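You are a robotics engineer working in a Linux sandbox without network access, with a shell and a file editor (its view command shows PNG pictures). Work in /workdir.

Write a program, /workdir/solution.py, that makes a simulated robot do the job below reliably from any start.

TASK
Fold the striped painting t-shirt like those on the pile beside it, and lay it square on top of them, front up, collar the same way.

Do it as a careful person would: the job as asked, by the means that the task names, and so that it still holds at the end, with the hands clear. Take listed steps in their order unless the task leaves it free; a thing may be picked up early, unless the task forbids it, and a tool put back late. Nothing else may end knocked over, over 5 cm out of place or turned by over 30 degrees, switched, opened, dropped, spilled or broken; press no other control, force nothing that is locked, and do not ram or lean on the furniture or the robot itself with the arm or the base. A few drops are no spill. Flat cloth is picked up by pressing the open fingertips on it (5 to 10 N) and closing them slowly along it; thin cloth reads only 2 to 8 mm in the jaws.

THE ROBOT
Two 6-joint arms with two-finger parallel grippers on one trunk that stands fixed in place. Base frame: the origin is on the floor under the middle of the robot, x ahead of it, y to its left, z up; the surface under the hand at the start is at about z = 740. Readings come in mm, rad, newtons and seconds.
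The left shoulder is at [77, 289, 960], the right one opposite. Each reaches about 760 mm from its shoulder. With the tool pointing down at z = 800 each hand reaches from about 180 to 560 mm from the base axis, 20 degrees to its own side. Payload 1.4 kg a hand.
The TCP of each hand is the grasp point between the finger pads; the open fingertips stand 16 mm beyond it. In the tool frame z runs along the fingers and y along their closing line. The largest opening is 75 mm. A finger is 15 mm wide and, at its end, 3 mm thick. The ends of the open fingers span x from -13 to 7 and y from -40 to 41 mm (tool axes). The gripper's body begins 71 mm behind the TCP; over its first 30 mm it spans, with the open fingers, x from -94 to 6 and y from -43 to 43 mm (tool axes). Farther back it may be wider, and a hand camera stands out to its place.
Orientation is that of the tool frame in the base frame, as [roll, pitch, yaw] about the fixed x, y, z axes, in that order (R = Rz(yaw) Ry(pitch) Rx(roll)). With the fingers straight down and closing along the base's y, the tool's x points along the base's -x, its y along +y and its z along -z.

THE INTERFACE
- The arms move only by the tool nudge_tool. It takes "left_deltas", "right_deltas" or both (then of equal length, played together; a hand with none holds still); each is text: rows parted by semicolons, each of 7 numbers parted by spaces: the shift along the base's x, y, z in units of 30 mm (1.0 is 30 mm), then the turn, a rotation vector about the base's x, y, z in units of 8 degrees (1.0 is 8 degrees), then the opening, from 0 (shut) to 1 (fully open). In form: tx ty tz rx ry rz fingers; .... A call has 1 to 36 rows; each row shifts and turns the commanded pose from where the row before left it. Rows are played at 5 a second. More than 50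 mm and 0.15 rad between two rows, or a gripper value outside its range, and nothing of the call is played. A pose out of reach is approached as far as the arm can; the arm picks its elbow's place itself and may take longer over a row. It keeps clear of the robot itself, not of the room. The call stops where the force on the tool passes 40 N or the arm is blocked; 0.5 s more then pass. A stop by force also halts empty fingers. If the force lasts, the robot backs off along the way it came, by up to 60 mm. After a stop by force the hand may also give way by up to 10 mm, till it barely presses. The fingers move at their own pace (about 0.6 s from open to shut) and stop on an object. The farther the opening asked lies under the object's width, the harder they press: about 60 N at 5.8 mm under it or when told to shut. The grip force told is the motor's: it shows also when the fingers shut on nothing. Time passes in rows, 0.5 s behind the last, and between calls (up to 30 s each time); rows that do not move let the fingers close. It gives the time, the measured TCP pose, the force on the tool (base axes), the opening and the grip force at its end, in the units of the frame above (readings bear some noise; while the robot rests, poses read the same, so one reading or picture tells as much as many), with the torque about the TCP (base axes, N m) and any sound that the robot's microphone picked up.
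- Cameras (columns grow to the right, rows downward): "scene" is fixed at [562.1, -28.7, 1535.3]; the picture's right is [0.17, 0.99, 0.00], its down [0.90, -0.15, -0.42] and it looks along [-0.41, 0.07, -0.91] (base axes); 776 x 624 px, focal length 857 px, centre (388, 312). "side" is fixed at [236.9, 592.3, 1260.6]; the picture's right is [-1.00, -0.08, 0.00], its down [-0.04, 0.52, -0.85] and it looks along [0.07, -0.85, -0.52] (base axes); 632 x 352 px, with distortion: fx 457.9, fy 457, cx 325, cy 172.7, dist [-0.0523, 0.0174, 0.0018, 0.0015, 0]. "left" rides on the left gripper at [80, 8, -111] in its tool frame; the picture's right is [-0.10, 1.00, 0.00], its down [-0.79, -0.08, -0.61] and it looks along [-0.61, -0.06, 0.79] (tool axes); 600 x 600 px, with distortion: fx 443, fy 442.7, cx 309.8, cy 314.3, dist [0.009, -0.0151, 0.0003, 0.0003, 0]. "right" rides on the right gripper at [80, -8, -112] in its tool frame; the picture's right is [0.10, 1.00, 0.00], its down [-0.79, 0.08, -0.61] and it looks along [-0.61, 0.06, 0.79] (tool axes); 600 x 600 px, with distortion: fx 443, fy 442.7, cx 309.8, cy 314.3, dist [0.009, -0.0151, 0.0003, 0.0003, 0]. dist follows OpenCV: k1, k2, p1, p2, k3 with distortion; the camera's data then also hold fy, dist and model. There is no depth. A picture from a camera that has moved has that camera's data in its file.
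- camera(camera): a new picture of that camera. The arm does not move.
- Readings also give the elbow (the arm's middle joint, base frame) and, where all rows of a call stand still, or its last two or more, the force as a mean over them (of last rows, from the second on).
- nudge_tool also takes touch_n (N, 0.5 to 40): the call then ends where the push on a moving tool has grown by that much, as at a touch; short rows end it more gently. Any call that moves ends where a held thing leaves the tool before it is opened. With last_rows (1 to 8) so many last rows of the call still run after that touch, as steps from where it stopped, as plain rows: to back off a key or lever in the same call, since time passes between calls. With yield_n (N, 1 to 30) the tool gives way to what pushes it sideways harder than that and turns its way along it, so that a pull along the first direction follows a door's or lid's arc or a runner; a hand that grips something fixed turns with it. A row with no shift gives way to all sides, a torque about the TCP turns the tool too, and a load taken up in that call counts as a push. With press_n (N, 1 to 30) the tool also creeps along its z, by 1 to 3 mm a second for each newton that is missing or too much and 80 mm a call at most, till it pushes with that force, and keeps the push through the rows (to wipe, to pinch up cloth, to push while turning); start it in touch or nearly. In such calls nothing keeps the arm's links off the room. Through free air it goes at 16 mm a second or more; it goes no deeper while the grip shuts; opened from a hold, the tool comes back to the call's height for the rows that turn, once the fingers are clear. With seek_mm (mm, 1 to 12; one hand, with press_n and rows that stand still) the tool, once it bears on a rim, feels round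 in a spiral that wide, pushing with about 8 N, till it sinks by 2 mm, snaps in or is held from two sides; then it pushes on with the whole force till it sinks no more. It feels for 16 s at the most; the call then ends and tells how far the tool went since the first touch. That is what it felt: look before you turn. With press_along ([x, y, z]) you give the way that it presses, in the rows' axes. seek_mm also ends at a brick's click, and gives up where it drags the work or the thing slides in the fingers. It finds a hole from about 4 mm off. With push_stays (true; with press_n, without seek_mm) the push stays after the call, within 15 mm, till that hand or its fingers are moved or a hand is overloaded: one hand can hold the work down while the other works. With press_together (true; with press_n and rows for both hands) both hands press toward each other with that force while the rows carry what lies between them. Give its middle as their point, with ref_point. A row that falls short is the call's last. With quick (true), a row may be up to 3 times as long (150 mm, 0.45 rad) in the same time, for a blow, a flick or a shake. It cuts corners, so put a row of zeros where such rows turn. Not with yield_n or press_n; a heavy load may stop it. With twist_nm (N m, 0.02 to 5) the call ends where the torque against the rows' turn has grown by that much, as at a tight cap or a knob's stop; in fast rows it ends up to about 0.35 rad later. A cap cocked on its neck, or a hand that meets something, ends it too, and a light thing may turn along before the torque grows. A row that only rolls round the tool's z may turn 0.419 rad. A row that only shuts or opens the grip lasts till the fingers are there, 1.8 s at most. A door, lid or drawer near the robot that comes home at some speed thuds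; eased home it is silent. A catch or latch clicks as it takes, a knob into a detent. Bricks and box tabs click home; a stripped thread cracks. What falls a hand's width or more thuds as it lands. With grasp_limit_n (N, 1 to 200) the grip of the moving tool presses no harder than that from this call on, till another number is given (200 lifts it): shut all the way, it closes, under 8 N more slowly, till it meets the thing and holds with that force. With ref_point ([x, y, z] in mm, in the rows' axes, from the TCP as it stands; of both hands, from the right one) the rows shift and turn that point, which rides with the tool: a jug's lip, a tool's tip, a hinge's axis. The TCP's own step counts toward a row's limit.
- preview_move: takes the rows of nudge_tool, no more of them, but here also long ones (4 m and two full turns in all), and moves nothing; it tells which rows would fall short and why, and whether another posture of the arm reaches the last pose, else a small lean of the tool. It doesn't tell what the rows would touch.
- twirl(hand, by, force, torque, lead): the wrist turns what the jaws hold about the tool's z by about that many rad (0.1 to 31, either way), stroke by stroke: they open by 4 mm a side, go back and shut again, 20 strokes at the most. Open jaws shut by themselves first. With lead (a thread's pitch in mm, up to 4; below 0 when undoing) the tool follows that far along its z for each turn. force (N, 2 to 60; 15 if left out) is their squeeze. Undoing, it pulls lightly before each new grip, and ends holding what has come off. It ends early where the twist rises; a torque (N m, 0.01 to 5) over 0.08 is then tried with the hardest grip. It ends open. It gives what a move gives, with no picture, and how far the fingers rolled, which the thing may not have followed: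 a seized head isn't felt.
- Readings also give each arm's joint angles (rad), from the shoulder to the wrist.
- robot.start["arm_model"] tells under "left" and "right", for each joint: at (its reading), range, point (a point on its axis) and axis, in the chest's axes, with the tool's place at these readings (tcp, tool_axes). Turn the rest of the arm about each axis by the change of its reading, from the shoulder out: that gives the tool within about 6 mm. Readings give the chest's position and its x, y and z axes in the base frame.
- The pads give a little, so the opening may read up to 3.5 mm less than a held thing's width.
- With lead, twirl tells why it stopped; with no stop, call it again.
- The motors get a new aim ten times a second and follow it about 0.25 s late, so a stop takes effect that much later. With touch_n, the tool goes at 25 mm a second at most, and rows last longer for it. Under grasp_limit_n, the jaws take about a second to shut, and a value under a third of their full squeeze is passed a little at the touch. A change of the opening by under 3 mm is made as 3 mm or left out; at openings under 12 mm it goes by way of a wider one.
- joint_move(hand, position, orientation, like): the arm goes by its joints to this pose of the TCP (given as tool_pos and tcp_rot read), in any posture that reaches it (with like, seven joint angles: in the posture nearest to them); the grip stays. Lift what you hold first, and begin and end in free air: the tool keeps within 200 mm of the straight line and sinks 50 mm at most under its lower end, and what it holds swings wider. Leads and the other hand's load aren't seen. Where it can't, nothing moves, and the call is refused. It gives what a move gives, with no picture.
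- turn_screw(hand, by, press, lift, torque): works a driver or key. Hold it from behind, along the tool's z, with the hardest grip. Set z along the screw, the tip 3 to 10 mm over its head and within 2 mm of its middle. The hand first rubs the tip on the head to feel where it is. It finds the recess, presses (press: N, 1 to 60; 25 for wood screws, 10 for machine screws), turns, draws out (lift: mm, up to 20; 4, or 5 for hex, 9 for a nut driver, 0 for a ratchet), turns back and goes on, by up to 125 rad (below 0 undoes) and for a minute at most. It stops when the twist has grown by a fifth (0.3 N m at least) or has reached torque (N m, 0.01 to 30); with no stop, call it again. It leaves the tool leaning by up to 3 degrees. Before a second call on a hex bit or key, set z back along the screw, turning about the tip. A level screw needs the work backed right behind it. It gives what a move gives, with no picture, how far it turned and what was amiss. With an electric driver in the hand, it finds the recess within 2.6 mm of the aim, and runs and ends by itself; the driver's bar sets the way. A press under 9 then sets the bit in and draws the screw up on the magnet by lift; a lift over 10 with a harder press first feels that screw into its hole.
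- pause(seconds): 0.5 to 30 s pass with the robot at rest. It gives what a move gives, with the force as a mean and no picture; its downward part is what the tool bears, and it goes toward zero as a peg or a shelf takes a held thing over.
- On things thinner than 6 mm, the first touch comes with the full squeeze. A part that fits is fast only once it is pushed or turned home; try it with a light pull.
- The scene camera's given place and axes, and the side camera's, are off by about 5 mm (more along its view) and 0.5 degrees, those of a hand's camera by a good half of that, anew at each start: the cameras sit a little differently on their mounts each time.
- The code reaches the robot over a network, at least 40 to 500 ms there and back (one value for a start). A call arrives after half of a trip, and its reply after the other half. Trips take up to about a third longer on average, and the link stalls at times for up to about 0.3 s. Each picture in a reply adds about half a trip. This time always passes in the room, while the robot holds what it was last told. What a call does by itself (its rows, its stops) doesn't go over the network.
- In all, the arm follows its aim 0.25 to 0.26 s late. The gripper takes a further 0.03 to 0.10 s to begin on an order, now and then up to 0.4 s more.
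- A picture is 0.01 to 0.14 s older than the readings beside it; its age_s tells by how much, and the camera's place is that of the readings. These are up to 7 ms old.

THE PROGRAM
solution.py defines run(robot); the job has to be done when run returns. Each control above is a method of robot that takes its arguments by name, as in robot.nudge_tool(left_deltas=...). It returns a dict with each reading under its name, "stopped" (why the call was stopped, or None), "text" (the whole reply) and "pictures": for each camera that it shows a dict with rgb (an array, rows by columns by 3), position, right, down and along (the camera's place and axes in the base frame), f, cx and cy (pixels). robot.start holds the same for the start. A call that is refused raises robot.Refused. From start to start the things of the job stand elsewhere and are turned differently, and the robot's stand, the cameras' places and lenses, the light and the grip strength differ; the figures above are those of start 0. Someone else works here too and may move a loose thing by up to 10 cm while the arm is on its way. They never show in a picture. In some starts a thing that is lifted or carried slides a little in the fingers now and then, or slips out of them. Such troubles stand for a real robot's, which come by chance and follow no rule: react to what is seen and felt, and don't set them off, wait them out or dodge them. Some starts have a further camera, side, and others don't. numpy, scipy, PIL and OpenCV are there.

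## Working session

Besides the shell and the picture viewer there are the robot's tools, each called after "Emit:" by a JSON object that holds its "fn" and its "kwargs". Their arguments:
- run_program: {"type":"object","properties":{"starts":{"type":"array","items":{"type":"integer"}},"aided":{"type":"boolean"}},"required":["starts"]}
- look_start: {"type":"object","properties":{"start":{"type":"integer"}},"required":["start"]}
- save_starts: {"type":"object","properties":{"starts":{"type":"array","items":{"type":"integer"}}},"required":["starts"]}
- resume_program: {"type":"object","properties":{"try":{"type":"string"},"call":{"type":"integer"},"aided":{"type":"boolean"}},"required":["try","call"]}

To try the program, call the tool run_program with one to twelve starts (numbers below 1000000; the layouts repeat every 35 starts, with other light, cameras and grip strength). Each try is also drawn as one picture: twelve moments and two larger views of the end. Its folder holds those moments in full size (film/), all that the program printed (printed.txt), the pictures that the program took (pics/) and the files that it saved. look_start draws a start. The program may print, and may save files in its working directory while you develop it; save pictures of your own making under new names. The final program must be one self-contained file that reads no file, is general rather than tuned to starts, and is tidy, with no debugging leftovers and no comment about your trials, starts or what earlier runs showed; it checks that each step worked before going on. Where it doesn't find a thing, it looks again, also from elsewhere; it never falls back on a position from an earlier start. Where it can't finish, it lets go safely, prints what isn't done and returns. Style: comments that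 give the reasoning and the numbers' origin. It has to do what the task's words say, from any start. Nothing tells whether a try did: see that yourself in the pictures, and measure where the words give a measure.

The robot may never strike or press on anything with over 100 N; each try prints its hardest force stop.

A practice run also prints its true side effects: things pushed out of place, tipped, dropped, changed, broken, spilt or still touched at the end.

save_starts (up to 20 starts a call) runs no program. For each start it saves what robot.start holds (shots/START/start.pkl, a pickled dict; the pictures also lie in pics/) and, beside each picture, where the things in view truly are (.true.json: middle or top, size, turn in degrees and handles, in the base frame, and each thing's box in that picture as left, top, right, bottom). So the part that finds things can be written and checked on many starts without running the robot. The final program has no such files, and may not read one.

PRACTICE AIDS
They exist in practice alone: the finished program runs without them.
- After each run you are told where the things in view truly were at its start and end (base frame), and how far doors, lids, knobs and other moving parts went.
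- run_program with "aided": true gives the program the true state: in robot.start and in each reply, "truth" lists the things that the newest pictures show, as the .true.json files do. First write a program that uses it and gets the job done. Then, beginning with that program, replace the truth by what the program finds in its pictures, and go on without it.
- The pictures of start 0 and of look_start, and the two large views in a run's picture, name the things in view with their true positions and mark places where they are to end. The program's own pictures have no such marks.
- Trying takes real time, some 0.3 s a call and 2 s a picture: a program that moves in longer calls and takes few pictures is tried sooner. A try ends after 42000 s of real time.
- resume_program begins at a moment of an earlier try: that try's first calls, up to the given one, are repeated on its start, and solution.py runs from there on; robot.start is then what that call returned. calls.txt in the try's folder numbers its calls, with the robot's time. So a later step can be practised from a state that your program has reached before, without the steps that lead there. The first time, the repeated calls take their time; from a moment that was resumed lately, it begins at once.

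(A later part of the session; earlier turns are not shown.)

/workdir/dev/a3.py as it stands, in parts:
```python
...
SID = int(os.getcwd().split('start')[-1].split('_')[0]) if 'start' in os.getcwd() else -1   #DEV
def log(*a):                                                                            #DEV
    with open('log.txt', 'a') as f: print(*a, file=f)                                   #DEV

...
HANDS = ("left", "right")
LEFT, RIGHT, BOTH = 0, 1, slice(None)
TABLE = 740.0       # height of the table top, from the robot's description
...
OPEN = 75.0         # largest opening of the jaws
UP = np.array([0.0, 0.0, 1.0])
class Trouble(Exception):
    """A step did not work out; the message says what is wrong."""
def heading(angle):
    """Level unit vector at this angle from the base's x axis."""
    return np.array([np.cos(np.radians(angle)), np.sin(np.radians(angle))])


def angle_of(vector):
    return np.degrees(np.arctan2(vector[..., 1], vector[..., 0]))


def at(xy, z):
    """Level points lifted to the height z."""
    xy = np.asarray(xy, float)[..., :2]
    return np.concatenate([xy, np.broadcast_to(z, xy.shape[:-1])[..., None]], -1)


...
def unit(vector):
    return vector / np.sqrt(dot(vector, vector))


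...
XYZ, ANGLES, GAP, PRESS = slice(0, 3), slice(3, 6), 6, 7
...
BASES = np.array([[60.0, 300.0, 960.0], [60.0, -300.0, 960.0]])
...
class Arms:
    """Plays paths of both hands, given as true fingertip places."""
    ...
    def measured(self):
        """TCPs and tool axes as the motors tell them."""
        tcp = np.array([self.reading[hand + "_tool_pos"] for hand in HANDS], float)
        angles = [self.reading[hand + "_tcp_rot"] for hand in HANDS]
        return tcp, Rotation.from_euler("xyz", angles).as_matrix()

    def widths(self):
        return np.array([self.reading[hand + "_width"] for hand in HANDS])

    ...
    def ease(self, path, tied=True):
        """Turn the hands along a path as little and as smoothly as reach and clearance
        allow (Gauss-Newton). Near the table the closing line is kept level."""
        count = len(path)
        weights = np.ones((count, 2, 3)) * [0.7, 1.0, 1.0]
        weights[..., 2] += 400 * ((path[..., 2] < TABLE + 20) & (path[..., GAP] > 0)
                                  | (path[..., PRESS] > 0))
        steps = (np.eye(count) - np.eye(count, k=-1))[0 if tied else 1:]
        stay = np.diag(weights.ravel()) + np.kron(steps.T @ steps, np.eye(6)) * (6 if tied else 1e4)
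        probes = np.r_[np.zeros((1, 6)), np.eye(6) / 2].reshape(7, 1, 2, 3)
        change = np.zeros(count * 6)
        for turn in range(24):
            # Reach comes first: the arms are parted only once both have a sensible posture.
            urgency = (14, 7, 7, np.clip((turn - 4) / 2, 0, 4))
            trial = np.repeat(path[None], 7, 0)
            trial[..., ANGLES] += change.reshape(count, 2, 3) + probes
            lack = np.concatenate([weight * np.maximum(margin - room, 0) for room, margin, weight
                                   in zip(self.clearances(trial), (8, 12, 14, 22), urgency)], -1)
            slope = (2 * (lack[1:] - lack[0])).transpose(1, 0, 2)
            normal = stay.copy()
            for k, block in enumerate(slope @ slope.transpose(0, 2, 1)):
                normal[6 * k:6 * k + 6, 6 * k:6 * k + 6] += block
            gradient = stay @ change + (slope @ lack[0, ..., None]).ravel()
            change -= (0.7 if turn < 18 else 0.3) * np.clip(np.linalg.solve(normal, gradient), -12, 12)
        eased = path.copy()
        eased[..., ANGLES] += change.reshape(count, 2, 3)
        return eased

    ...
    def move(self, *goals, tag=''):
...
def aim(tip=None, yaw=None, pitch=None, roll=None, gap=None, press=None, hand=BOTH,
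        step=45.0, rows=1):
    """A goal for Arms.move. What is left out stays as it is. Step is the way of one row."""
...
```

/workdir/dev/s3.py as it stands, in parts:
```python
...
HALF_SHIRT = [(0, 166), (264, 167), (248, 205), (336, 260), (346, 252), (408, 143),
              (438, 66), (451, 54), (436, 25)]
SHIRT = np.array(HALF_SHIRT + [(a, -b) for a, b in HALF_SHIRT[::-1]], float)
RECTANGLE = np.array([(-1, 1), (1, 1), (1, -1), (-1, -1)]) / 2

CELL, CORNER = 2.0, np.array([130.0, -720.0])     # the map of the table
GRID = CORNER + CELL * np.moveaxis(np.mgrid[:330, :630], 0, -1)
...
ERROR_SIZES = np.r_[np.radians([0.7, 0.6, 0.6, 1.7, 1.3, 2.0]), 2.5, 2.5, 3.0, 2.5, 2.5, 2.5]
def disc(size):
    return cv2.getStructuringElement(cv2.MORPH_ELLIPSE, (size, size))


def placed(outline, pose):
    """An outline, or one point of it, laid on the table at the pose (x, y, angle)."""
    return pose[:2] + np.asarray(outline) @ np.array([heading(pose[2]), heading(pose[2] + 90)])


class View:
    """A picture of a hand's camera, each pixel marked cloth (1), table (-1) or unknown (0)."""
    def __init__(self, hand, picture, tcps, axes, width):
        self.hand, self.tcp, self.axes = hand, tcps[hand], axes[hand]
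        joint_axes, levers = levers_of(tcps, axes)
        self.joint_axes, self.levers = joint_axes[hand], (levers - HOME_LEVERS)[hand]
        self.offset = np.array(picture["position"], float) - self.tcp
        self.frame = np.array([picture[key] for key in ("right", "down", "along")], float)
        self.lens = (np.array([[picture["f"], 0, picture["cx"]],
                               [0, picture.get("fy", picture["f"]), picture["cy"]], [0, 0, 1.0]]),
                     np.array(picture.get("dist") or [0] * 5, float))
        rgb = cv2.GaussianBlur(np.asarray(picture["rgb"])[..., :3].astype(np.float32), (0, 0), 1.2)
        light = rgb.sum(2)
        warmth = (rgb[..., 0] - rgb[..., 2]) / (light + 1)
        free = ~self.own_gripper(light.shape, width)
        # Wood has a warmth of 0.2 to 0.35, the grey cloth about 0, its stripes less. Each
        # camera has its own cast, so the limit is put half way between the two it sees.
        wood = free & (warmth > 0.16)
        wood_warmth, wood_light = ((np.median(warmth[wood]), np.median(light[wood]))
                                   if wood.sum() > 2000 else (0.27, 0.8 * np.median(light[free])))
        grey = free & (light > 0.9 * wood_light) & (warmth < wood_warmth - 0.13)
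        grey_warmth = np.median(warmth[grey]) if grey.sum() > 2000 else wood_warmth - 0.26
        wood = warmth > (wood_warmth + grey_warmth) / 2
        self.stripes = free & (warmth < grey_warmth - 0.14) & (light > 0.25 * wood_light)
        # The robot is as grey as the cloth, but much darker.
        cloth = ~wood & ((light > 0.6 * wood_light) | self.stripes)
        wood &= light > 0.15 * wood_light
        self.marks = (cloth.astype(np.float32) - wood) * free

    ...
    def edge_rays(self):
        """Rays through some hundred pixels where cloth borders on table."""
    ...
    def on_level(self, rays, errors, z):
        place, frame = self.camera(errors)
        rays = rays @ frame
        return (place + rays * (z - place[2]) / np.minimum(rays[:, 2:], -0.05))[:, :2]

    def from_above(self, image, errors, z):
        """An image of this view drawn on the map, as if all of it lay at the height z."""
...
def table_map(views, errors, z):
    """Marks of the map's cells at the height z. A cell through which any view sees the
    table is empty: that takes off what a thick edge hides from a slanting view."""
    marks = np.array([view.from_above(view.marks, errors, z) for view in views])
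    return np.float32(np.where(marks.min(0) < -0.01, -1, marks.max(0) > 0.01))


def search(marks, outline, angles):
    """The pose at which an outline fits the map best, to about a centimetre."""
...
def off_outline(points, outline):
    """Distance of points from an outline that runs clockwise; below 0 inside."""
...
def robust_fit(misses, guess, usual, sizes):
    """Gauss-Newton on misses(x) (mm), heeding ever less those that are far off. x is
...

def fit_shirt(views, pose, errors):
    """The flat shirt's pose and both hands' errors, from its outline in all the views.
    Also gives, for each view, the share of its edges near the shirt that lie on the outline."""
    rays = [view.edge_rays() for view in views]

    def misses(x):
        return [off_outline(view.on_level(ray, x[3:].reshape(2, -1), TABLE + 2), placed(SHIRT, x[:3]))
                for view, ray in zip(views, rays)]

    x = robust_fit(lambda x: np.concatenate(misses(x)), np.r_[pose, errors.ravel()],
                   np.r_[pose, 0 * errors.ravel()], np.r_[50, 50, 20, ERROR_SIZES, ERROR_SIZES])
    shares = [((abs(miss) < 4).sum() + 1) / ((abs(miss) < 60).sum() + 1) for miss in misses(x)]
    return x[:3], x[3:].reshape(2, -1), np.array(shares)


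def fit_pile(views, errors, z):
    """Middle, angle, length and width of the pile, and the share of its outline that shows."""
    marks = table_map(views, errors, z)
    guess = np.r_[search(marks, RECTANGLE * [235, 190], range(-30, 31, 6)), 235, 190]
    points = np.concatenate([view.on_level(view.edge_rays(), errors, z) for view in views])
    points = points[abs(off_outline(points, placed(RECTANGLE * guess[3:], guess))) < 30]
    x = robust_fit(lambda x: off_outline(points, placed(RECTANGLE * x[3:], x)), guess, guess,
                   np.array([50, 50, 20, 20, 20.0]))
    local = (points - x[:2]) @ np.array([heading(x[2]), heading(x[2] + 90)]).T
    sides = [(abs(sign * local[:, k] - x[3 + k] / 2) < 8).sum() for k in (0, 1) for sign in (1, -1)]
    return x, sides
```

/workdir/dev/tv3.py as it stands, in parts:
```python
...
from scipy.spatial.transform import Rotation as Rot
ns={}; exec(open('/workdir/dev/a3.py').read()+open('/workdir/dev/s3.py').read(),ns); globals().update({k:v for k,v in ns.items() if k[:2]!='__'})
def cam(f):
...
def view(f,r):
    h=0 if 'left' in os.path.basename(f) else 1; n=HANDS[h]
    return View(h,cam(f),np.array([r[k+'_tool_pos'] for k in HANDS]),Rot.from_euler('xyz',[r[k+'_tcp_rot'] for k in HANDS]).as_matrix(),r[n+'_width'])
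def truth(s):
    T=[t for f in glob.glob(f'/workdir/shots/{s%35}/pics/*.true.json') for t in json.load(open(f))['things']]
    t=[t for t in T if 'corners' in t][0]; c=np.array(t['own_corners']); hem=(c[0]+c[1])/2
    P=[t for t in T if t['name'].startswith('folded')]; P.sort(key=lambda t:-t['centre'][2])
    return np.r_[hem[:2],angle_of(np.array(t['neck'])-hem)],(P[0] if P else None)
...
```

View /workdir/dev/m1.png

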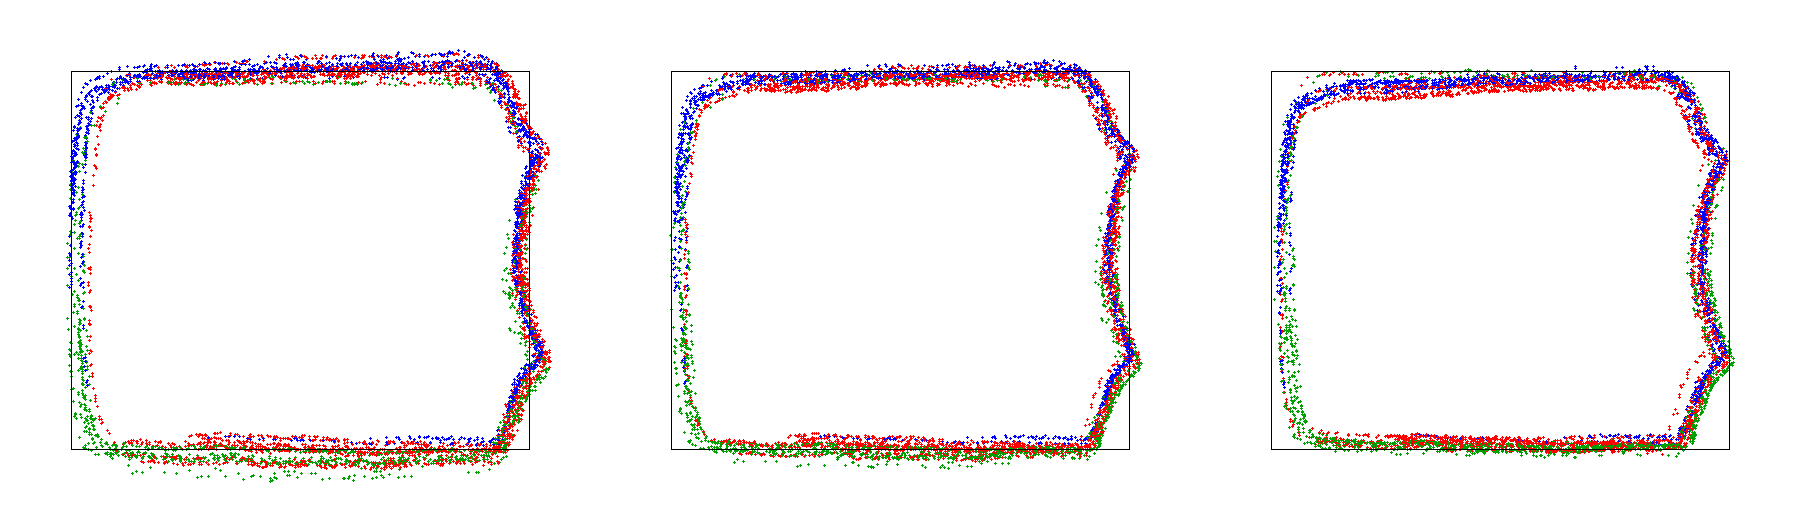

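```bash
cd /workdir
python3 - <<'EOF'
s=open('/workdir/dev/s3.py').read()
s=s.replace('''SHIRT = np.array(HALF_SHIRT + [(a, -b) for a, b in HALF_SHIRT[::-1]], float)
RECTANGLE = np.array([(-1, 1), (1, 1), (1, -1), (-1, -1)]) / 2
''','''# The same for a folded one, from its middle, in parts of its length and width.
HALF_FOLDED = [(-0.49, 0.37), (-0.44, 0.455), (-0.26, 0.485), (0.40, 0.497), (0.46, 0.35),
               (0.50, 0.275), (0.455, 0.13)]
SHIRT, FOLDED = (np.array(half + [(a, -b) for a, b in half[::-1]], float)
                 for half in (HALF_SHIRT, HALF_FOLDED))
PILE_TOP = TABLE + 42       # two folded shirts of 21 mm
PILE_RIM = TABLE + 28       # the height at which the upper one is widest
''')
a=s.index('def fit_shirt')
s=s[:a]+'''def fit_shirt(views, pose, errors):
    """The flat shirt's pose and both hands' errors, from its outline in all the views."""
    rays = [view.edge_rays() for view in views]

    def misses(x):
        points = [view.on_level(ray, x[3:].reshape(2, -1), TABLE + 2) for view, ray in zip(views, rays)]
        return off_outline(np.concatenate(points), placed(SHIRT, x[:3]))

    x = robust_fit(misses, np.r_[pose, errors.ravel()], np.r_[pose, 0 * errors.ravel()],
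                   np.r_[50, 50, 20, ERROR_SIZES, ERROR_SIZES])
    return x[:3], x[3:].reshape(2, -1)


def fit_pile(views, errors, marks):
    """Middle, angle, length and width of the pile. Its size is first taken as half the
    shirt's length by a little over half its width."""
    size = np.array([228.0, 188.0])
    guess = np.r_[search(marks, FOLDED * size, range(-180, 180, 6)), size]
    points = np.concatenate([view.on_level(view.edge_rays(), errors, PILE_RIM) for view in views])
    points = points[abs(off_outline(points, placed(FOLDED * size, guess))) < 30]
    return robust_fit(lambda x: off_outline(points, placed(FOLDED * x[3:], x)), guess, guess,
                      np.array([50, 50, 20, 5, 5.0]))


def filled(outline):
    """The map's cells inside an outline."""
    corners = np.int32(np.round((outline - CORNER) / CELL * 8))[:, ::-1]
    return cv2.fillPoly(np.zeros(GRID.shape[:2], np.uint8), [corners], 1, shift=3)


def agreement(marks, region):
    """In bands 6 to 16 mm inside and outside a region's edge: the share of the cells that
    are known, and the share of these that show cloth inside and table outside."""
    inner = cv2.erode(region, disc(7)) - cv2.erode(region, disc(17))
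    outer = cv2.dilate(region, disc(17)) - cv2.dilate(region, disc(7))
    votes = np.r_[marks[inner > 0], -marks[outer > 0]]
    return (votes != 0).mean(), ((votes > 0).sum() + 100) / ((votes != 0).sum() + 100)


def cloth_region(marks, seed):
    """The piece of cloth at the seed point, without specks and with its paint spots filled."""
    cloth = cv2.morphologyEx(np.uint8(marks > 0), cv2.MORPH_CLOSE, disc(3))
    outlines = cv2.findContours(cv2.morphologyEx(cloth, cv2.MORPH_OPEN, disc(3)),
                                cv2.RETR_EXTERNAL, cv2.CHAIN_APPROX_SIMPLE)[0]
    cell = tuple(float(k) for k in (seed - CORNER)[::-1] / CELL)
    best = max(outlines, key=lambda outline: cv2.pointPolygonTest(outline, cell, True), default=None)
    return cv2.drawContours(0 * cloth, [best], 0, 1, -1) if best is not None else 0 * cloth


'''
s=s.replace("        self.marks = (cloth","        self.rgb = rgb                                                                   #DEV\n        self.marks = (cloth")
open('/workdir/dev/s3.py','w').write(s)
s=open('/workdir/dev/a3.py').read()
s=s.replace('''        weights = np.ones((count, 2, 3)) * [0.7, 1.0, 1.0]
        weights[..., 2] += 400 * ((path[..., 2] < TABLE + 20) & (path[..., GAP] > 0)
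                                  | (path[..., PRESS] > 0))
''','''        low = (path[..., 2] < TABLE + 20) & (path[..., GAP] > 0) | (path[..., PRESS] > 0)
        weights = np.where(low[..., None], [10.0, 1.0, 400.0], 1.0)
''')
open('/workdir/dev/a3.py','w').write(s)
EOF
cat > dev/build3.sh <<'EOF'
cd /workdir; cat dev/a3.py dev/s3.py dev/$1 > solution.py
EOF
cat > dev/f1.py <<'EOF'
DRY = globals().get('DRY', False)
def V(*a): return np.array(a, float)
def snap(arms, hands=(LEFT, RIGHT)):
    tcps, axes = arms.measured()
    return [View(k, arms.robot.camera(camera=HANDS[k])["pictures"][HANDS[k]], tcps, axes, arms.widths()[k]) for k in hands]
def pics(arms, *cs):
    for c in cs:
        try: arms.robot.camera(camera=c)
        except arms.robot.Refused: pass
NTOP = [0]
def savetop(arms, views, z, name, region=None, dots=()):
    W = np.array([v.from_above(cv2.erode(np.float32(v.marks != 0), disc(3)) + .02, arms.errors, z) for v in views])
    W = W / np.array([1 + (np.linalg.norm(GRID - v.tcp[:2], axis=2) / 120) ** 6 for v in views])
    im = (np.array([v.from_above(v.rgb, arms.errors, z) for v in views]) * W[..., None]).sum(0) / (W.sum(0)[..., None] + 1e-12)
    im = cv2.resize(np.uint8(np.clip(im, 0, 255)), None, fx=2, fy=2, interpolation=cv2.INTER_CUBIC)
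    if region is not None: cv2.drawContours(im, [2 * c for c in cv2.findContours(region, 0, 1)[0]], -1, (0, 255, 0), 1)
    for p in dots: cv2.circle(im, tuple(int(k) for k in (p[:2] - CORNER)[::-1]), 3, (255, 0, 0), -1)
    NTOP[0] += 1; cv2.imwrite('top%d_%s.png' % (NTOP[0], name), im[::-1, ::-1, ::-1])
def look(arms, y=30, x=410):
    arms.move(aim([[x, y + 205, 1000], [x, y - 205, 1000]], [-90, 90], 0, 0, OPEN, 0), tag='look')
    return snap(arms)
def cloth(arms, seed, z, name, fake, y=40):
    views = look(arms, y); pics(arms, 'scene', 'side')
    region = filled(V(*fake)) if DRY else cloth_region(table_map(views, arms.errors, z), V(*seed))
    savetop(arms, views, z + 4, name, region); P = GRID[region > 0]; log('   ', name, 'box', P.min(0), P.max(0))
    return P
def extreme(P, d):
    s = P @ unit(V(*d)); return P[s > s.max() - 3].mean(0)
def see_pile(arms, ys, name):
    views = []
    for y in ys:
        arms.move(aim([370, y, 1050], 90, -20, 0, OPEN, hand=RIGHT), tag='see pile'); views += snap(arms, [RIGHT])
    if DRY: return V(PILE0[0], PILE0[1] if len(ys) > 1 else ys[0] - 45, 0, 229, 189)
    marks = table_map(views, arms.errors, PILE_RIM); marks[GRID[..., 1] > max(ys) + 110] = 0
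    pile = fit_pile(views, arms.errors, marks); region = filled(placed(FOLDED * pile[3:], pile))
    log('    pile', pile, 100 * V(*agreement(marks, region))); savetop(arms, views, PILE_RIM + 10, name, region)
    return pile
def pinch(arms, spots, yaw, pitch, gap, force, shift=0, z=TABLE, via=(), hover=None):
    spots = spots + 3 * unit(spots - BASES[:, :2])
    states = np.array([aim(at(p, h), yaw, pitch, 0, gap, f)[0] for p, h, f in ((spots, z + 45, 0), (spots, z, force), (spots + shift, z, force))])
    angles = arms.ease(states, tied=False)[1, :, ANGLES]; log('    pinch', spots.ravel(), angles.ravel())
    arms.move(*via, aim(at(spots, z + 45), *angles.T, gap), tag='hover')
    views = snap(arms)
    if hover: spots = hover(views)
    arms.move(aim(at(spots, z + 16)), aim(at(spots, z), press=force, rows=3), aim(), aim(at(spots + shift, z), gap=0, rows=5), aim(), tag='pinch')
    pics(arms, 'left', 'right')
    if not DRY and arms.widths().min() < 1: raise Trouble('pinch missed')
    return spots + shift - 3 * unit(spots - BASES[:, :2])
def edge_pinch(arms, edges, inward, gap, out, force, yaw, pitch, **kw):
    return pinch(arms, edges + inward * (gap / 2 - out), yaw, pitch, gap, force, shift=inward * 0.4 * gap, **kw)
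def release(arms, sweep=0, gap=30, up=70):
    tips = arms.state[:, XYZ] + at(sweep + np.zeros((2, 2)), 0); pics(arms, 'scene', 'left', 'right')
    arms.move(aim(gap=gap), aim(tips, step=14), aim(tips + up * UP), tag='release')
def pair(middle, z, angle, span):
    return at(middle + np.outer([.5, -.5], span * heading(angle)), z)
def calibrate(arms):
    views = look(arms)
    pose = TRUE if DRY else search(table_map(views, arms.errors, TABLE + 2), SHIRT, range(-180, 180, 6))
    arms.move(aim([[390, 10, 900], [520, -130, 880]], [-45, 45], [25, 15], 0), tag='cal'); views += snap(arms)
    arms.move(aim([[400, 190, 950], [400, -130, 950]], [-20, 20], 0, 0), aim([[540, 210, 880], [350, 60, 900]], [-45, 30], [15, 20], 0), tag='cal'); views += snap(arms)
    if not DRY:
        pose, arms.errors = fit_shirt(views, pose, arms.errors)
        log('    shirt', pose, [np.round(100 * V(*agreement(table_map([v], arms.errors, TABLE + 2), filled(placed(SHIRT, pose))))) for v in views], np.degrees(arms.errors[:, :6]))
    return views, pose
def R1(arms, views, pose, line, x0, xe=556, y=42):
    grips = [(385, line + 4), (30, line - 4)]; span = 357; yaw0 = pose[2] + V(-10, 25)
    def refit(new):
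        if DRY: return spots
        p, arms.errors = fit_shirt(views + new, pose, arms.errors); spots[:] = placed(grips, p)
        log('    shirt', p, [np.round(100 * V(*agreement(table_map([v], arms.errors, TABLE + 2), filled(placed(SHIRT, p))))) for v in views + new], np.degrees(arms.errors[:, :6]))
        savetop(arms, views + new, TABLE + 2, 'flat', filled(placed(SHIRT, p)))
        return spots + 3 * unit(spots - BASES[:, :2])
    spots = placed(grips, pose)
    pinch(arms, spots, yaw0, [0, -8], 36, 7, hover=refit, via=[aim(at(spots + [[0, 50], [30, -50]], 860), yaw0, 0, 0, 36)])
    m = spots.mean(0); a0 = pose[2]; yaw0 = arms.state[:, 3]; L = line + 166 - 14
    def P(m, z, a=90, **kw):
        f = (a - a0) / (90 - a0); return aim(pair(V(*m), z, a, span), yaw0 * (1 - f) + V(60, 90) * f, 0 if z > 800 or f > .5 else None, 0, press=0, **{'step': 38, **kw})
    T = [P(m, 785, a0, rows=2), P(m - [0, 40], 850, a0 + 20), P((m + [380, 40]) / 2, 910, (a0 + 80) / 2), P([380, 40], 970, 60), P([250, y], 1085), P([225, y], 1092), aim(), P([x0, y], TABLE + L + 12)]
    T += [P([x0 + d, y], TABLE + h) for d, h in lay(L, xe - x0 - L - 5, .5)] + [P([xe, y], 762)]
    arms.move(*T, tag='R1'); release(arms, gap=26)
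def lay(L, drag, mu=.7):
    out = []
    for f in (.06, .15, .26, .38, .5, .66):
        a = mu * f * L; s = L - f * L; out.append((f * L + a * np.arcsinh(s / a) + drag * min(1, f / .5), np.hypot(s, a) - a))
    return out
def far_edge(P, y0, y1):
    k = np.polyfit(*np.array([(y, P[abs(P[:, 1] - y) < 3, 0].max()) for y in np.arange(y0, y1, 15)]).T, 1)
    return k, heading(-np.degrees(np.arctan(k[0])))
def S3(arms, gap, out, sweep, y, W=(180, 170)):
    P = cloth(arms, (480, 40), 746, 'R1', np.array([(585, -207), (585, 228), (430, 243), (240, 128), (300, 38), (345, 53), (340, -207)]) + [0, y], y)
    hem, cuff = extreme(P, (-1, -1)), extreme(P, (-1, .25)); hem = V(P[abs(P[:, 1] - hem[1] - 14) < 6, 0].min(), hem[1] + 12)
    k, n = far_edge(P, hem[1] + 70, hem[1] + 300); e = np.array([cuff, hem]); yaw = angle_of(n) + V(-90, 90); log('    edges', e.ravel(), 'crease', k * [57.3, 1])
    E = edge_pinch(arms, e, n, gap, out, 7, yaw, 0, via=[aim(at(e + 20 * n, 860), yaw, 0, 0, gap)])
    fold = (np.polyval(k, e[:, 1]) - e[:, 0]) * n[0] - V(*W) - 12; way = 2 * fold - (gap - out) - .1 * gap - (E - e) @ n; log('    fold', fold, 'way', way)
    arms.move(*[aim(at(E + np.outer(t * way, n), TABLE + V(18, 14) + s * .36 * way), press=0, step=25) for t, s in ((.03, .35), (.25, .85), (.5, 1), (.78, .65), (1, 0))], tag='S3')
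    release(arms, n * sweep)
def S4(arms, B, gap, out, sweep, yaws, yawe, y, lift):
    P = cloth(arms, (490, 40), 748, 'S3', np.array([(585, -207), (585, 218), (490, 243), (405, 218), (415, -207)]) + [0, y], y)
    k, n = far_edge(P, y - 150, y + 150); u = V(-n[1], n[0]); a = angle_of(n)
    hem = np.array([extreme(P, -u - n), extreme(P, -u + n)]); top = (P @ u).max()
    sh = np.array([extreme(P, .5 * u + .87 * n), extreme(P, .5 * u - .87 * n)]); log('    hem', hem.ravel(), 'shoulders', sh.ravel(), 'tips', top)
    d = -u if B else u; e = sh if B else hem; yaw = a + V(*yaws); inward = heading(yaw + 90).T; inward *= np.sign(inward @ d)[:, None]
    pitch = [8, 26] if B else [26, 8]; side = np.array([[0, 0], [-30, -110]] if B else [[-30, 110], [0, 0]])
    E = edge_pinch(arms, e, inward, gap, out, 8, yaw, pitch, z=TABLE + 1, via=[aim(at(e + side, 860), yaw, pitch, 0, gap)])
    E += np.outer(E.mean(0) @ d - E @ d, d); length = sh.mean(0) @ u - hem.mean(0) @ u
    # catenary of the lifted end
    held = (gap - out) * abs(inward @ d).mean(); free = length - held; s = np.arange(50, free - 5); c = .5 * (free - s); i = np.argmin(abs(np.hypot(s, c) - c - lift))
    reach = free - s[i] + c[i] * np.arcsinh(s[i] / c[i]); way = reach - held - 5; log('    length', length, 'held', held, 'reach', reach, 'other end at', E.mean(0) + d * reach)
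    yaw1 = a + V(*yawe); Q = lambda t, z, f, **kw: aim(at(E + d * t, z), yaw * (1 - f) + yaw1 * f, [12, 32] if B else [32, 12], 0, press=0, **{'step': 30, **kw})
    arms.move(Q(2, 785, 0, rows=2), Q(0, 900, .3), Q(0, TABLE + lift, .5), tag='slide'); pics(arms, 'scene', 'side')
    arms.move(Q(way - 130, 905, .7), Q(way - 55, 830, 1), Q(way, 772, 1), tag='S4'); release(arms, d * sweep)
    return E.mean(0) + d * (reach - 110), d
def push(arms, pile, y1, lean=0):
    s = np.sign(y1 - pile[1]); x = pile[0] + 5; y0 = pile[1] - s * (pile[4] / 2 + 32); e = y1 - s * (pile[4] / 2 + 7); R = dict(hand=RIGHT)
    arms.move(aim([x, y0, 900], -90 * s, 0, 0, OPEN, **R), aim([x, y0, 800], pitch=-lean, **R), aim([x, y0, 750], rows=3, **R),
              aim([x, e, 750], step=22, **R), aim([x, e - s * 20, 752], **R), aim([x, e - s * 25, 860], **R), tag='push')
def carry(arms, B, mid, d, home, gap, out, force, sweep, yaws, yawe):
    n = V(abs(d[1]), -d[0] * np.sign(d[1]))
    P = cloth(arms, mid, 754, 'S4', [mid + n * 90 - d * 110, mid + n * 90 + d * 100, mid + d * 118, mid - n * 90 + d * 100, mid - n * 90 - d * 110], y=mid[1])
    py = min(-190, P[:, 1].min() - 118); arms.move(aim([330, 300, 1000], -30, hand=LEFT), tag='aside')
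    push(arms, home, py); pile = see_pile(arms, [py + 45], 'pile2'); a = angle_of(n); yaw = a + V(*yaws)
    e = np.array([extreme(P, .55 * d + .83 * n), extreme(P, .55 * d - .83 * n)]); pitch = [10, 28]
    via = [aim([[420, 200, 950], [330, -150, 950]], yaw, pitch, 0), aim(at(e + [[0, 0], [-30, -110]], 860), yaw, pitch, 0, gap)]
    diag = np.array([-d - n, -d + n]) * .707; line = heading(yaw + 90).T; line *= np.sign(line @ -d)[:, None]; plow = (line * diag).sum(1) > .5
    spots = np.where(plow[:, None], e + line * (gap / 2 - out) + np.array([-n, n]) * 14 * (abs(line @ n) < .4)[:, None], e + diag * (gap / 2 - out / 2))
    E = pinch(arms, spots, yaw, pitch, gap, force, shift=line * .4 * gap * plow[:, None], z=TABLE + 2, via=via)
    m = E.mean(0); span = np.linalg.norm(E[0] - E[1]); a0 = angle_of(E[0] - E[1]); a1 = pile[2] + 90; L = m @ d - (P @ d).min(); back = (P @ d).max() - m @ d
    log('    corners', e.ravel(), 'span,L,back', V(span, L, back), 'plow', plow); yaw = arms.state[:, 3]; pit = arms.state[:, 4]; w = heading(pile[2])
    def Q(m, z, f=1, **kw): return aim(pair(V(*m), z, a0 + (a1 - a0) * f, span), yaw * (1 - f) + V(*yawe) * f, pit * (1 - f), 0, press=0, **{'step': 30, **kw})
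    end = pile[:2] + w * ((L - back) / 2); first = end - w * (L - 8); hang = PILE_TOP + L + 35
    arms.move(Q(m, 785, 0, rows=2), Q(m - d * 45, 880, 0), Q(m - d * 100, 960, .15), Q((m + first) / 2 + [20, 0], hang, .55), Q(first + w * 30, hang), Q(first, hang - 10), tag='hang'); pics(arms, 'scene', 'side', 'left', 'right')
    arms.move(Q(first, PILE_TOP + L), *[Q(first + w * t, PILE_TOP + h + 10, step=26) for t, h in lay(L, -12, .6)[1:5]], Q(end, PILE_TOP + 24, step=26), tag='laypile')
    release(arms, w * sweep, gap=34)
    arms.move(aim([300, 100, 950], -30, 0, 0, hand=LEFT), aim([300, 300, 1000], -30, 0, 0, hand=LEFT), tag='aside'); see_pile(arms, [py + 45], 'done'); pics(arms, 'scene', 'side')
    arms.move(aim([pile[0], py - 150, 850], 90, 25, 0, hand=RIGHT), tag='sideview'); pics(arms, 'right')
    arms.move(aim([pile[0], py - 100, 930], 90, 0, 0, hand=RIGHT), tag='up')
    push(arms, pile, home[1], 15); see_pile(arms, [home[1] + 45], 'back'); pics(arms, 'scene', 'side')
ST = [1, 2, 5, 7, 8, 11, 13, 20, 21, 22, 23, 29]
def run(robot):
    arms = Arms(robot); k = ST.index(SID) if SID in ST else SID % 12; B = k % 2; j = k // 2
    try:
        views, pose = calibrate(arms)
        arms.move(aim([400, 250, 1000], -45, 0, 0, hand=LEFT), tag='aside'); home = see_pile(arms, [-300, -470], 'pile')
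        v1 = [(92, 250), (96, 250), (96, 275)][k % 3]; v3 = [(44, 10, 40), (44, 10, 0), (32, 10, 30), (56, 10, 45)][(k // 3 + k) % 4]; y = 15 if B else 42
        v4 = [(50, 10, 35, (-45, 45), (-45, 45)), (50, 10, 0, (-45, 45), (-45, 45)), (36, 10, 30, (-45, 45), (-45, 45))][j % 3]
        if j >= 3: v4 = v4[:3] + (((-40, 40), (-40, -10)) if B else ((-30, 40), (10, 40)))
        v5 = ([(60, 8, 10, 0, (-45, 45), (35, 90)), (70, 8, 12, 0, (-45, 10), (35, 90)), (50, 8, 10, 25, (-45, 45), (20, 70))] if B else
              [(60, 8, 10, 35, (-45, 45), (50, 45)), (70, 8, 12, 40, (-45, 45), (50, 45)), (50, 8, 10, 30, (-40, 30), (50, 55))])[(j + j // 3) % 3]
        log('VARIANT', 'B' if B else 'A', v1, v3, v4, v5)
        R1(arms, views, pose, *v1, y=y); S3(arms, *v3, y); mid, d = S4(arms, B, *v4, y, 270 if B else 244); carry(arms, B, mid, d, home, *v5)
    except Trouble as e: log('FAILED', e); pics(arms, 'scene', 'side', 'left', 'right')
EOF
cat > dev/dry3.py <<'EOF'
"""Kinematic dry run of solution.py (v3): no cloth, perfect arms."""
import sys,os,pickle,json,glob,time,numpy as np
sys.path.insert(0,'/workdir/dev'); from tv3 import truth
from scipy.spatial.transform import Rotation as Rot
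PY={}
for sid in map(int,sys.argv[1].split(',')):
    os.makedirs(f'/tmp/dry/start{sid}',exist_ok=True); os.chdir(f'/tmp/dry/start{sid}')
    if os.path.exists('log.txt'): os.remove('log.txt')
    tp,pile=truth(sid)
    ns={'DRY':True,'TRUE':tp,'PILE0':pile['centre'] if pile else [380,-475]}; exec(open('/workdir/solution.py').read(),ns); ns['savetop']=lambda *a,**k:None
    class R:
        Refused=KeyError
        def __init__(s): s.start=pickle.load(open(f'/workdir/shots/{sid%35}/start.pkl','rb')); s.r=dict(s.start)
        def nudge_tool(s,**k):
            for h in ('left','right'):
                if h+'_deltas' not in k: continue
                p=np.array(s.r[h+'_tool_pos']);Q=Rot.from_euler('xyz',s.r[h+'_tcp_rot']); rows=k[h+'_deltas'].split(';')
                for row in rows:
                    x=np.array(row.split(),float); p=p+30*x[:3];Q=Rot.from_rotvec(np.radians(8*x[3:6]))*Q
                    assert np.linalg.norm(x[:3])*30<=50 and np.linalg.norm(np.radians(8*x[3:6]))<=.15 and 0<=x[6]<=1
                s.r[h+'_tool_pos']=p;s.r[h+'_tcp_rot']=Q.as_euler('xyz');s.r[h+'_width']=max(4,75*x[6])
            s.r['time_s']+=0.2*len(rows)+0.8; s.r['text']=''; s.r['stopped']=None; return dict(s.r)
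        def camera(s,camera): s.r['time_s']+=.3; return {'pictures':s.start['pictures']}
    t=time.process_time(); r=R(); ns['run'](r); print(sid,'time',round(r.r['time_s']),'cpu',round(time.process_time()-t,1)); sys.stdout.flush(); os.system("grep -E '%s' log.txt | head -60"%(sys.argv[2] if len(sys.argv)>2 else '!!|FAILED'))
EOF
bash dev/build3.sh f1.py && python3 dev/dry3.py 1,2 '!!|FAILED|^\.\.|VARI'
```

```text
Traceback (most recent call last):
  File "/workdir/dev/dry3.py", line 24, in <module>
    t=time.process_time(); r=R(); ns['run'](r); print(sid,'time',round(r.r['time_s']),'cpu',round(time.process_time()-t,1)); sys.stdout.flush(); os.system("grep -E '%s' log.txt | head -60"%(sys.argv[2] if len(sys.argv)>2 else '!!|FAILED'))
                                  ~~~~~~~~~^^^
  File "<string>", line 624, in run
  File "<string>", line 539, in calibrate
  File "<string>", line 503, in look
  File "<string>", line 487, in snap
  File "<string>", line 319, in __init__
ValueError: The truth value of an array with more than one element is ambiguous. Use a.any() or a.all()
```

```bash
cd /workdir && sed -i 's/np.array(picture.get("dist") or \[0\] \* 5, float))/np.array(picture.get("dist", [0] * 5), float))/' dev/s3.py && bash dev/build3.sh f1.py && python3 dev/dry3.py 1,2 '!!|FAILED|^\.\.|VARI'
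```

```text
1 time 141 cpu 2.9
.. look slack/stand/table/gap [  8. 172. 279. 154.] rows [8, 0, 0, 5] of 12 end [ 410.  235. 1000.  -90.    1.    3.  410. -175. 1000.   90.    1.   -4.]
.. cal slack/stand/table/gap [ 12. 178. 217.  96.] rows [0, 6, 6, 5] of 7 end [ 390.   10.  900.  -45.   25.    0.  520. -130.  880.   45.   15.    0.]
.. cal slack/stand/table/gap [  9. 152. 217.  98.] rows [4, 9, 9, 0] of 10 end [540. 210. 880. -45.  15.   0. 350.  60. 900.  30.  20.   0.]
.. aside slack/stand/table/gap [  8. 152. 233.  60.] rows [4, 0, 0, 4] of 5 end [ 400.  250. 1000.  -45.    3.    3.  350.   60.  900.   30.   20.    0.]
.. see pile slack/stand/table/gap [  8. 180. 251.  79.] rows [6, 0, 0, 0] of 10 end [ 400.  250. 1000.  -45.    3.    3.  370. -300. 1050.   92.  -18.  -11.]
.. see pile slack/stand/table/gap [  8. 278. 336. 370.] rows [3, 3, 3, 0] of 4 end [ 400.  250. 1000.  -45.    3.    3.  370. -470. 1050.   90.  -21.   -1.]
VARIANT A (92, 250) (44, 10, 40) (50, 10, 35, (-45, 45), (-45, 45)) (60, 8, 10, 35, (-45, 45), (50, 45))
.. hover slack/stand/table/gap [ 7. 42. 93. 43.] rows [12, 15, 15, 15] of 16 end [566.  90. 785.  -9.  30.  -2. 210.  80. 785.  25. -18.   0.]
.. pinch slack/stand/table/gap [24. 12. 48. 48.] rows [0, 3, 10, 7] of 11 end [563.  91. 740.  -9.  30.  -2. 208.  77. 740.  25. -18.   0.]
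.. R1 slack/stand/table/gap [ 5. 40. 69. 41.] rows [6, 1, 0, 1] of 38 end [ 556.  220.  762.   60.    0.   -1.  556. -136.  762.   91.    1.   -5.]
.. release slack/stand/table/gap [  8. 339.  97. 165.] rows [3, 1, 0, 1] of 4 end [ 556.  220.  832.   61.    1.   -4.  556. -136.  832.   91.    1.   -8.]
.. look slack/stand/table/gap [  7. 284. 174. 180.] rows [4, 18, 0, 0] of 19 end [ 410.  247. 1000.  -90.    1.    3.  410. -163. 1000.   90.    1.   -5.]
.. hover slack/stand/table/gap [ 19.  56. 122. 126.] rows [0, 6, 6, 6] of 7 end [ 256.  168.  785.  -90.    0.    0.  355. -149.  785.   90.    0.    0.]
.. pinch slack/stand/table/gap [ 45.  51.  77. 126.] rows [3, 3, 3, 0] of 11 end [ 274.  168.  740.  -90.    0.    0.  372. -149.  740.   90.    0.    0.]
.. S3 slack/stand/table/gap [ 41.  73.  88. 117.] rows [14, 0, 0, 8] of 15 end [ 508.  169.  758.  -90.    0.    0.  430. -151.  754.   90.    0.    0.]
.. release slack/stand/table/gap [  7. 230.  91. 124.] rows [5, 0, 0, 0] of 6 end [ 548.  169.  828.  -91.    3.    3.  470. -151.  824.   90.    0.    0.]
.. look slack/stand/table/gap [  8. 268. 190. 140.] rows [5, 1, 0, 0] of 6 end [ 410.  247. 1000.  -90.    1.    3.  410. -163. 1000.   90.    1.   -5.]
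.. hover slack/stand/table/gap [  7. 144.  89.  36.] rows [7, 8, 10, 10] of 11 end [ 430. -154.  786.  -45.   32.    0.  577. -151.  786.   45.   21.   -3.]
.. pinch slack/stand/table/gap [ 35. 137.  35.  21.] rows [0, 4, 10, 9] of 11 end [ 444. -140.  741.  -45.   36.    0.  563. -137.  741.   45.   18.   -3.]
.. slide slack/stand/table/gap [  6. 157.  61.  21.] rows [7, 0, 0, 7] of 9 end [ 442. -138.  984.  -46.   40.   -2.  560. -138.  984.   47.   28.   -7.]
.. S4 slack/stand/table/gap [  7. 159.  65.  21.] rows [4, 10, 10, 3] of 11 end [442.  55. 772. -44.  36.   3. 560.  55. 772.  47.  31.  -5.]
.. release slack/stand/table/gap [  7. 157.  59.  21.] rows [5, 3, 3, 5] of 6 end [442.  90. 842. -44.  39.   4. 560.  90. 842.  49.  39.  -6.]
.. look slack/stand/table/gap [  8. 179. 156.  25.] rows [8, 0, 0, 0] of 9 end [ 410.  183. 1000.  -90.    3.    3.  410. -227. 1000.   90.    0.   -3.]
.. aside slack/stand/table/gap [  8. 222. 336. 227.] rows [0, 7, 7, 0] of 8 end [ 330.  300. 1000.  -30.    3.    3.  410. -227. 1000.   90.    0.   -3.]
.. push slack/stand/table/gap [ 10. 135.  87. 355.] rows [0, 27, 28, 0] of 43 end [ 330.  300. 1000.  -30.    3.    3.  335. -376.  860.  -90.    0.    0.]
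.. see pile slack/stand/table/gap [  8. 161. 204. 296.] rows [16, 0, 0, 22] of 23 end [ 330.  300. 1000.  -30.    3.    3.  370. -205. 1050.   95.  -13.  -15.]
.. hover slack/stand/table/gap [  7. 139.  90.  31.] rows [14, 15, 17, 17] of 18 end [578.  60. 787. -46.  31.   4. 430.  63. 787.  45.  32.  -0.]
.. pinch slack/stand/table/gap [ 46. 131.  40.  22.] rows [0, 4, 10, 9] of 11 end [561.  43. 742. -46.  32.   4. 447.  46. 742.  45.  34.  -0.]
.. hang slack/stand/table/gap [  7. 142.  57.  21.] rows [9, 25, 0, 13] of 26 end [ 224. -193.  983.   47.   -7.  -12.  224. -307.  983.   44.    2.    2.]
.. laypile slack/stand/table/gap [  8. 120. 126.  21.] rows [1, 1, 12, 1] of 13 end [ 392. -193.  806.   52.   -5.  -16.  392. -307.  806.   44.    1.    1.]
.. release slack/stand/table/gap [  8. 167. 121.  22.] rows [5, 0, 3, 0] of 6 end [ 427. -193.  876.   53.   -6.  -25.  427. -307.  876.   44.    1.    1.]
.. aside slack/stand/table/gap [  8. 168. 196.  51.] rows [15, 10, 0, 0] of 16 end [ 300.  300. 1000.  -30.    0.    0.  427. -307.  876.   44.    1.    1.]
.. see pile slack/stand/table/gap [  8. 201. 236. 294.] rows [6, 0, 0, 6] of 7 end [ 300.  300. 1000.  -30.    0.    0.  370. -205. 1050.   95.  -15.  -16.]
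.. sideview slack/stand/table/gap [  8. 145. 177. 335.] rows [6, 6, 6, 0] of 7 end [ 300.  300. 1000.  -30.    0.    0.  330. -400.  850.   86.   22.    0.]
.. up slack/stand/table/gap [  8. 159. 213. 474.] rows [0, 0, 0, 2] of 3 end [ 300.  300. 1000.  -30.    0.    0.  330. -350.  930.   90.    0.    0.]
.. push slack/stand/table/gap [  8. 135.  64. 211.] rows [0, 9, 11, 8] of 26 end [ 300.  300. 1000.  -30.    0.    0.  335. -298.  860.   90.  -15.    0.]
.. see pile slack/stand/table/gap [  8. 177. 210. 394.] rows [4, 0, 0, 0] of 5 end [ 300.  300. 1000.  -30.    0.    0.  370. -380. 1050.   91.  -21.   -6.]
2 time 144 cpu 3.1
.. look slack/stand/table/gap [  8. 194. 298. 122.] rows [8, 0, 0, 0] of 12 end [ 410.  235. 1000.  -90.    2.    3.  410. -175. 1000.   90.    1.   -4.]
.. cal slack/stand/table/gap [ 11. 178. 217.  96.] rows [0, 6, 6, 5] of 7 end [ 390.   10.  900.  -45.   25.    0.  520. -130.  880.   45.   15.    0.]
.. cal slack/stand/table/gap [  9. 152. 217.  98.] rows [4, 9, 9, 0] of 10 end [540. 210. 880. -45.  15.   0. 350.  60. 900.  30.  20.   0.]
.. aside slack/stand/table/gap [  8. 152. 233.  60.] rows [4, 0, 0, 4] of 5 end [ 400.  250. 1000.  -45.    3.    3.  350.   60.  900.   30.   20.    0.]
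.. see pile slack/stand/table/gap [  8. 180. 251.  79.] rows [6, 0, 0, 0] of 10 end [ 400.  250. 1000.  -45.    3.    3.  370. -300. 1050.   92.  -18.  -11.]
.. see pile slack/stand/table/gap [  8. 278. 336. 370.] rows [3, 3, 3, 0] of 4 end [ 400.  250. 1000.  -45.    3.    3.  370. -470. 1050.   90.  -21.   -1.]
VARIANT B (96, 250) (44, 10, 0) (50, 10, 35, (-45, 45), (-45, 45)) (60, 8, 10, 0, (-45, 45), (35, 90))
.. hover slack/stand/table/gap [ 4. 66. 72. 22.] rows [11, 18, 18, 18] of 19 end [601.  79. 785. -22.  39.   0. 249. 139. 785.   0.  -8.   2.]
.. pinch slack/stand/table/gap [17. 12. 27. 31.] rows [4, 3, 3, 0] of 11 end [599.  80. 740. -22.  39.   0. 248. 136. 740.   0.  -9.   2.]
.. R1 slack/stand/table/gap [ 6. 35. 49. 21.] rows [7, 0, 0, 1] of 39 end [ 556.  194.  762.   60.    0.   -2.  556. -164.  762.   90.    0.   -3.]
.. release slack/stand/table/gap [  8. 338.  98. 165.] rows [3, 1, 0, 1] of 4 end [ 556.  194.  832.   61.    1.   -5.  556. -164.  832.   91.    1.   -6.]
!! look slack/stand/table/gap [  2. 284. 175. 172.] rows [3, 18, 0, 0] of 19 end [ 410.  220. 1000.  -90.    2.    3.  410. -190. 1000.   90.    0.   -4.]
.. hover slack/stand/table/gap [ 19.  56. 122. 128.] rows [0, 6, 6, 6] of 7 end [ 256.  141.  785.  -90.    0.    0.  355. -178.  785.   90.    0.    0.]
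.. pinch slack/stand/table/gap [ 53.  51.  77. 128.] rows [3, 3, 3, 0] of 11 end [ 274.  141.  740.  -90.    0.    0.  372. -178.  740.   90.    0.    0.]
.. S3 slack/stand/table/gap [ 31.  73.  88. 122.] rows [14, 0, 0, 8] of 15 end [ 508.  143.  758.  -90.    0.    0.  430. -179.  754.   90.    0.    0.]
.. release slack/stand/table/gap [ 18. 230.  91. 125.] rows [3, 0, 0, 0] of 4 end [ 508.  143.  828.  -90.    0.    0.  430. -179.  824.   90.    0.    0.]
.. look slack/stand/table/gap [  8. 238. 196. 141.] rows [4, 0, 0, 0] of 5 end [ 410.  220. 1000.  -90.    2.    3.  410. -190. 1000.   90.    0.   -4.]
.. hover slack/stand/table/gap [  7. 131.  74.  57.] rows [7, 8, 10, 9] of 11 end [578. 221. 786. -46.  16.   3. 419. 224. 786.  45.  38.   0.]
.. pinch slack/stand/table/gap [ 10. 124.  29.  35.] rows [0, 3, 3, 9] of 11 end [564. 206. 741. -46.  16.   3. 434. 210. 741.  45.  38.   0.]
.. slide slack/stand/table/gap [  5. 146.  55.  28.] rows [8, 0, 0, 5] of 10 end [ 561.  207. 1010.  -45.   26.   12.  432.  207. 1010.   46.   51.    5.]
.. S4 slack/stand/table/gap [  6. 156.  75.  20.] rows [3, 10, 10, 3] of 11 end [561.  43. 772. -46.  19.   6. 432.  43. 772.  45.  32.   0.]
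.. release slack/stand/table/gap [  7. 155.  74.  21.] rows [5, 3, 3, 5] of 6 end [561.   8. 842. -48.  26.   8. 432.   8. 842.  45.  34.  -0.]
.. look slack/stand/table/gap [  8. 183. 169.  22.] rows [8, 0, 0, 1] of 9 end [ 410.  324. 1000.  -90.   -1.    2.  410.  -86. 1000.   91.    3.   -8.]
.. aside slack/stand/table/gap [  8. 223. 334. 201.] rows [0, 7, 7, 4] of 8 end [ 330.  300. 1000.  -30.   -1.    2.  410.  -86. 1000.   91.    3.   -8.]
.. push slack/stand/table/gap [  8. 135.  87. 226.] rows [0, 27, 28, 0] of 48 end [ 330.  300. 1000.  -30.   -1.    2.  335. -316.  860.  -90.    0.    0.]
.. see pile slack/stand/table/gap [  7. 161. 204. 243.] rows [15, 0, 0, 22] of 23 end [ 330.  300. 1000.  -30.   -1.    2.  370. -145. 1050.   96.  -10.  -17.]
.. hover slack/stand/table/gap [  7. 135.  97.  22.] rows [14, 14, 18, 18] of 19 end [569.  39. 787. -46.  29.   2. 427.  42. 787.  45.  28.  -0.]
.. pinch slack/stand/table/gap [ 36. 134.  52.  22.] rows [0, 3, 10, 0] of 11 end [569.  39. 742. -46.  29.   2. 427.  42. 742.  45.  28.  -0.]
.. hang slack/stand/table/gap [  7. 144.  74.  21.] rows [19, 0, 0, 28] of 29 end [ 224. -119.  997.   35.   -1.   -8.  224. -261.  997.   90.    3.   -3.]
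.. laypile slack/stand/table/gap [  8. 132. 137.  21.] rows [13, 1, 13, 1] of 14 end [ 406. -119.  806.   36.   -1.   -9.  406. -261.  806.   89.    1.    0.]
.. release slack/stand/table/gap [  8. 173. 137.  22.] rows [3, 1, 1, 0] of 4 end [ 406. -119.  876.   36.   -0.  -13.  406. -261.  876.   89.    1.    0.]
.. aside slack/stand/table/gap [  8. 168. 213.  44.] rows [13, 8, 0, 0] of 14 end [ 300.  300. 1000.  -30.    0.    0.  406. -261.  876.   89.    1.    0.]
.. see pile slack/stand/table/gap [  8. 201. 244. 245.] rows [4, 0, 0, 4] of 5 end [ 300.  300. 1000.  -30.    0.    0.  370. -145. 1050.   98.  -12.  -18.]
.. sideview slack/stand/table/gap [  8. 145. 171. 282.] rows [0, 6, 6, 0] of 7 end [ 300.  300. 1000.  -30.    0.    0.  330. -340.  850.   90.   25.    0.]
.. up slack/stand/table/gap [  8. 155. 205. 414.] rows [0, 0, 0, 3] of 4 end [ 300.  300. 1000.  -30.    0.    0.  330. -290.  930.   90.    0.    0.]
.. push slack/stand/table/gap [  8. 135.  64. 151.] rows [0, 9, 11, 8] of 31 end [ 300.  300. 1000.  -30.    0.    0.  335. -348.  860.   90.  -15.    0.]
.. see pile slack/stand/table/gap [  8. 177. 210. 451.] rows [4, 0, 0, 0] of 5 end [ 300.  300. 1000.  -30.    0.    0.  370. -430. 1050.   90.  -21.   -3.]
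numpy/_core/fromnumeric.py:3860: RuntimeWarning: Mean of empty slice.
  return _methods._mean(a, axis=axis, dtype=dtype,
numpy/_core/_methods.py:144: RuntimeWarning: invalid value encountered in divide
  ret = ret.dtype.type(ret / rcount)
```

```bash
cd /workdir && python3 dev/dry3.py 5,7,8,11,13,20,21,22,23,29 2>&1 | grep -v -i warn | cut -c1-200
```

```text
  return _methods._mean(a, axis=axis, dtype=dtype,
  ret = ret.dtype.type(ret / rcount)
5 time 140 cpu 2.7
7 time 141 cpu 2.7
8 time 141 cpu 2.7
11 time 143 cpu 2.7
13 time 142 cpu 2.7
20 time 143 cpu 2.7
21 time 142 cpu 2.8
22 time 144 cpu 2.7
23 time 143 cpu 2.7
!! hang slack/stand/table/gap [-13. 142.  57.  16.] rows [24, 25, 0, 23] of 26 end [ 224. -191.  983.   52.  -20.    0.  224. -305.  983.   41.   -2.    2.]
29 time 144 cpu 2.7
```

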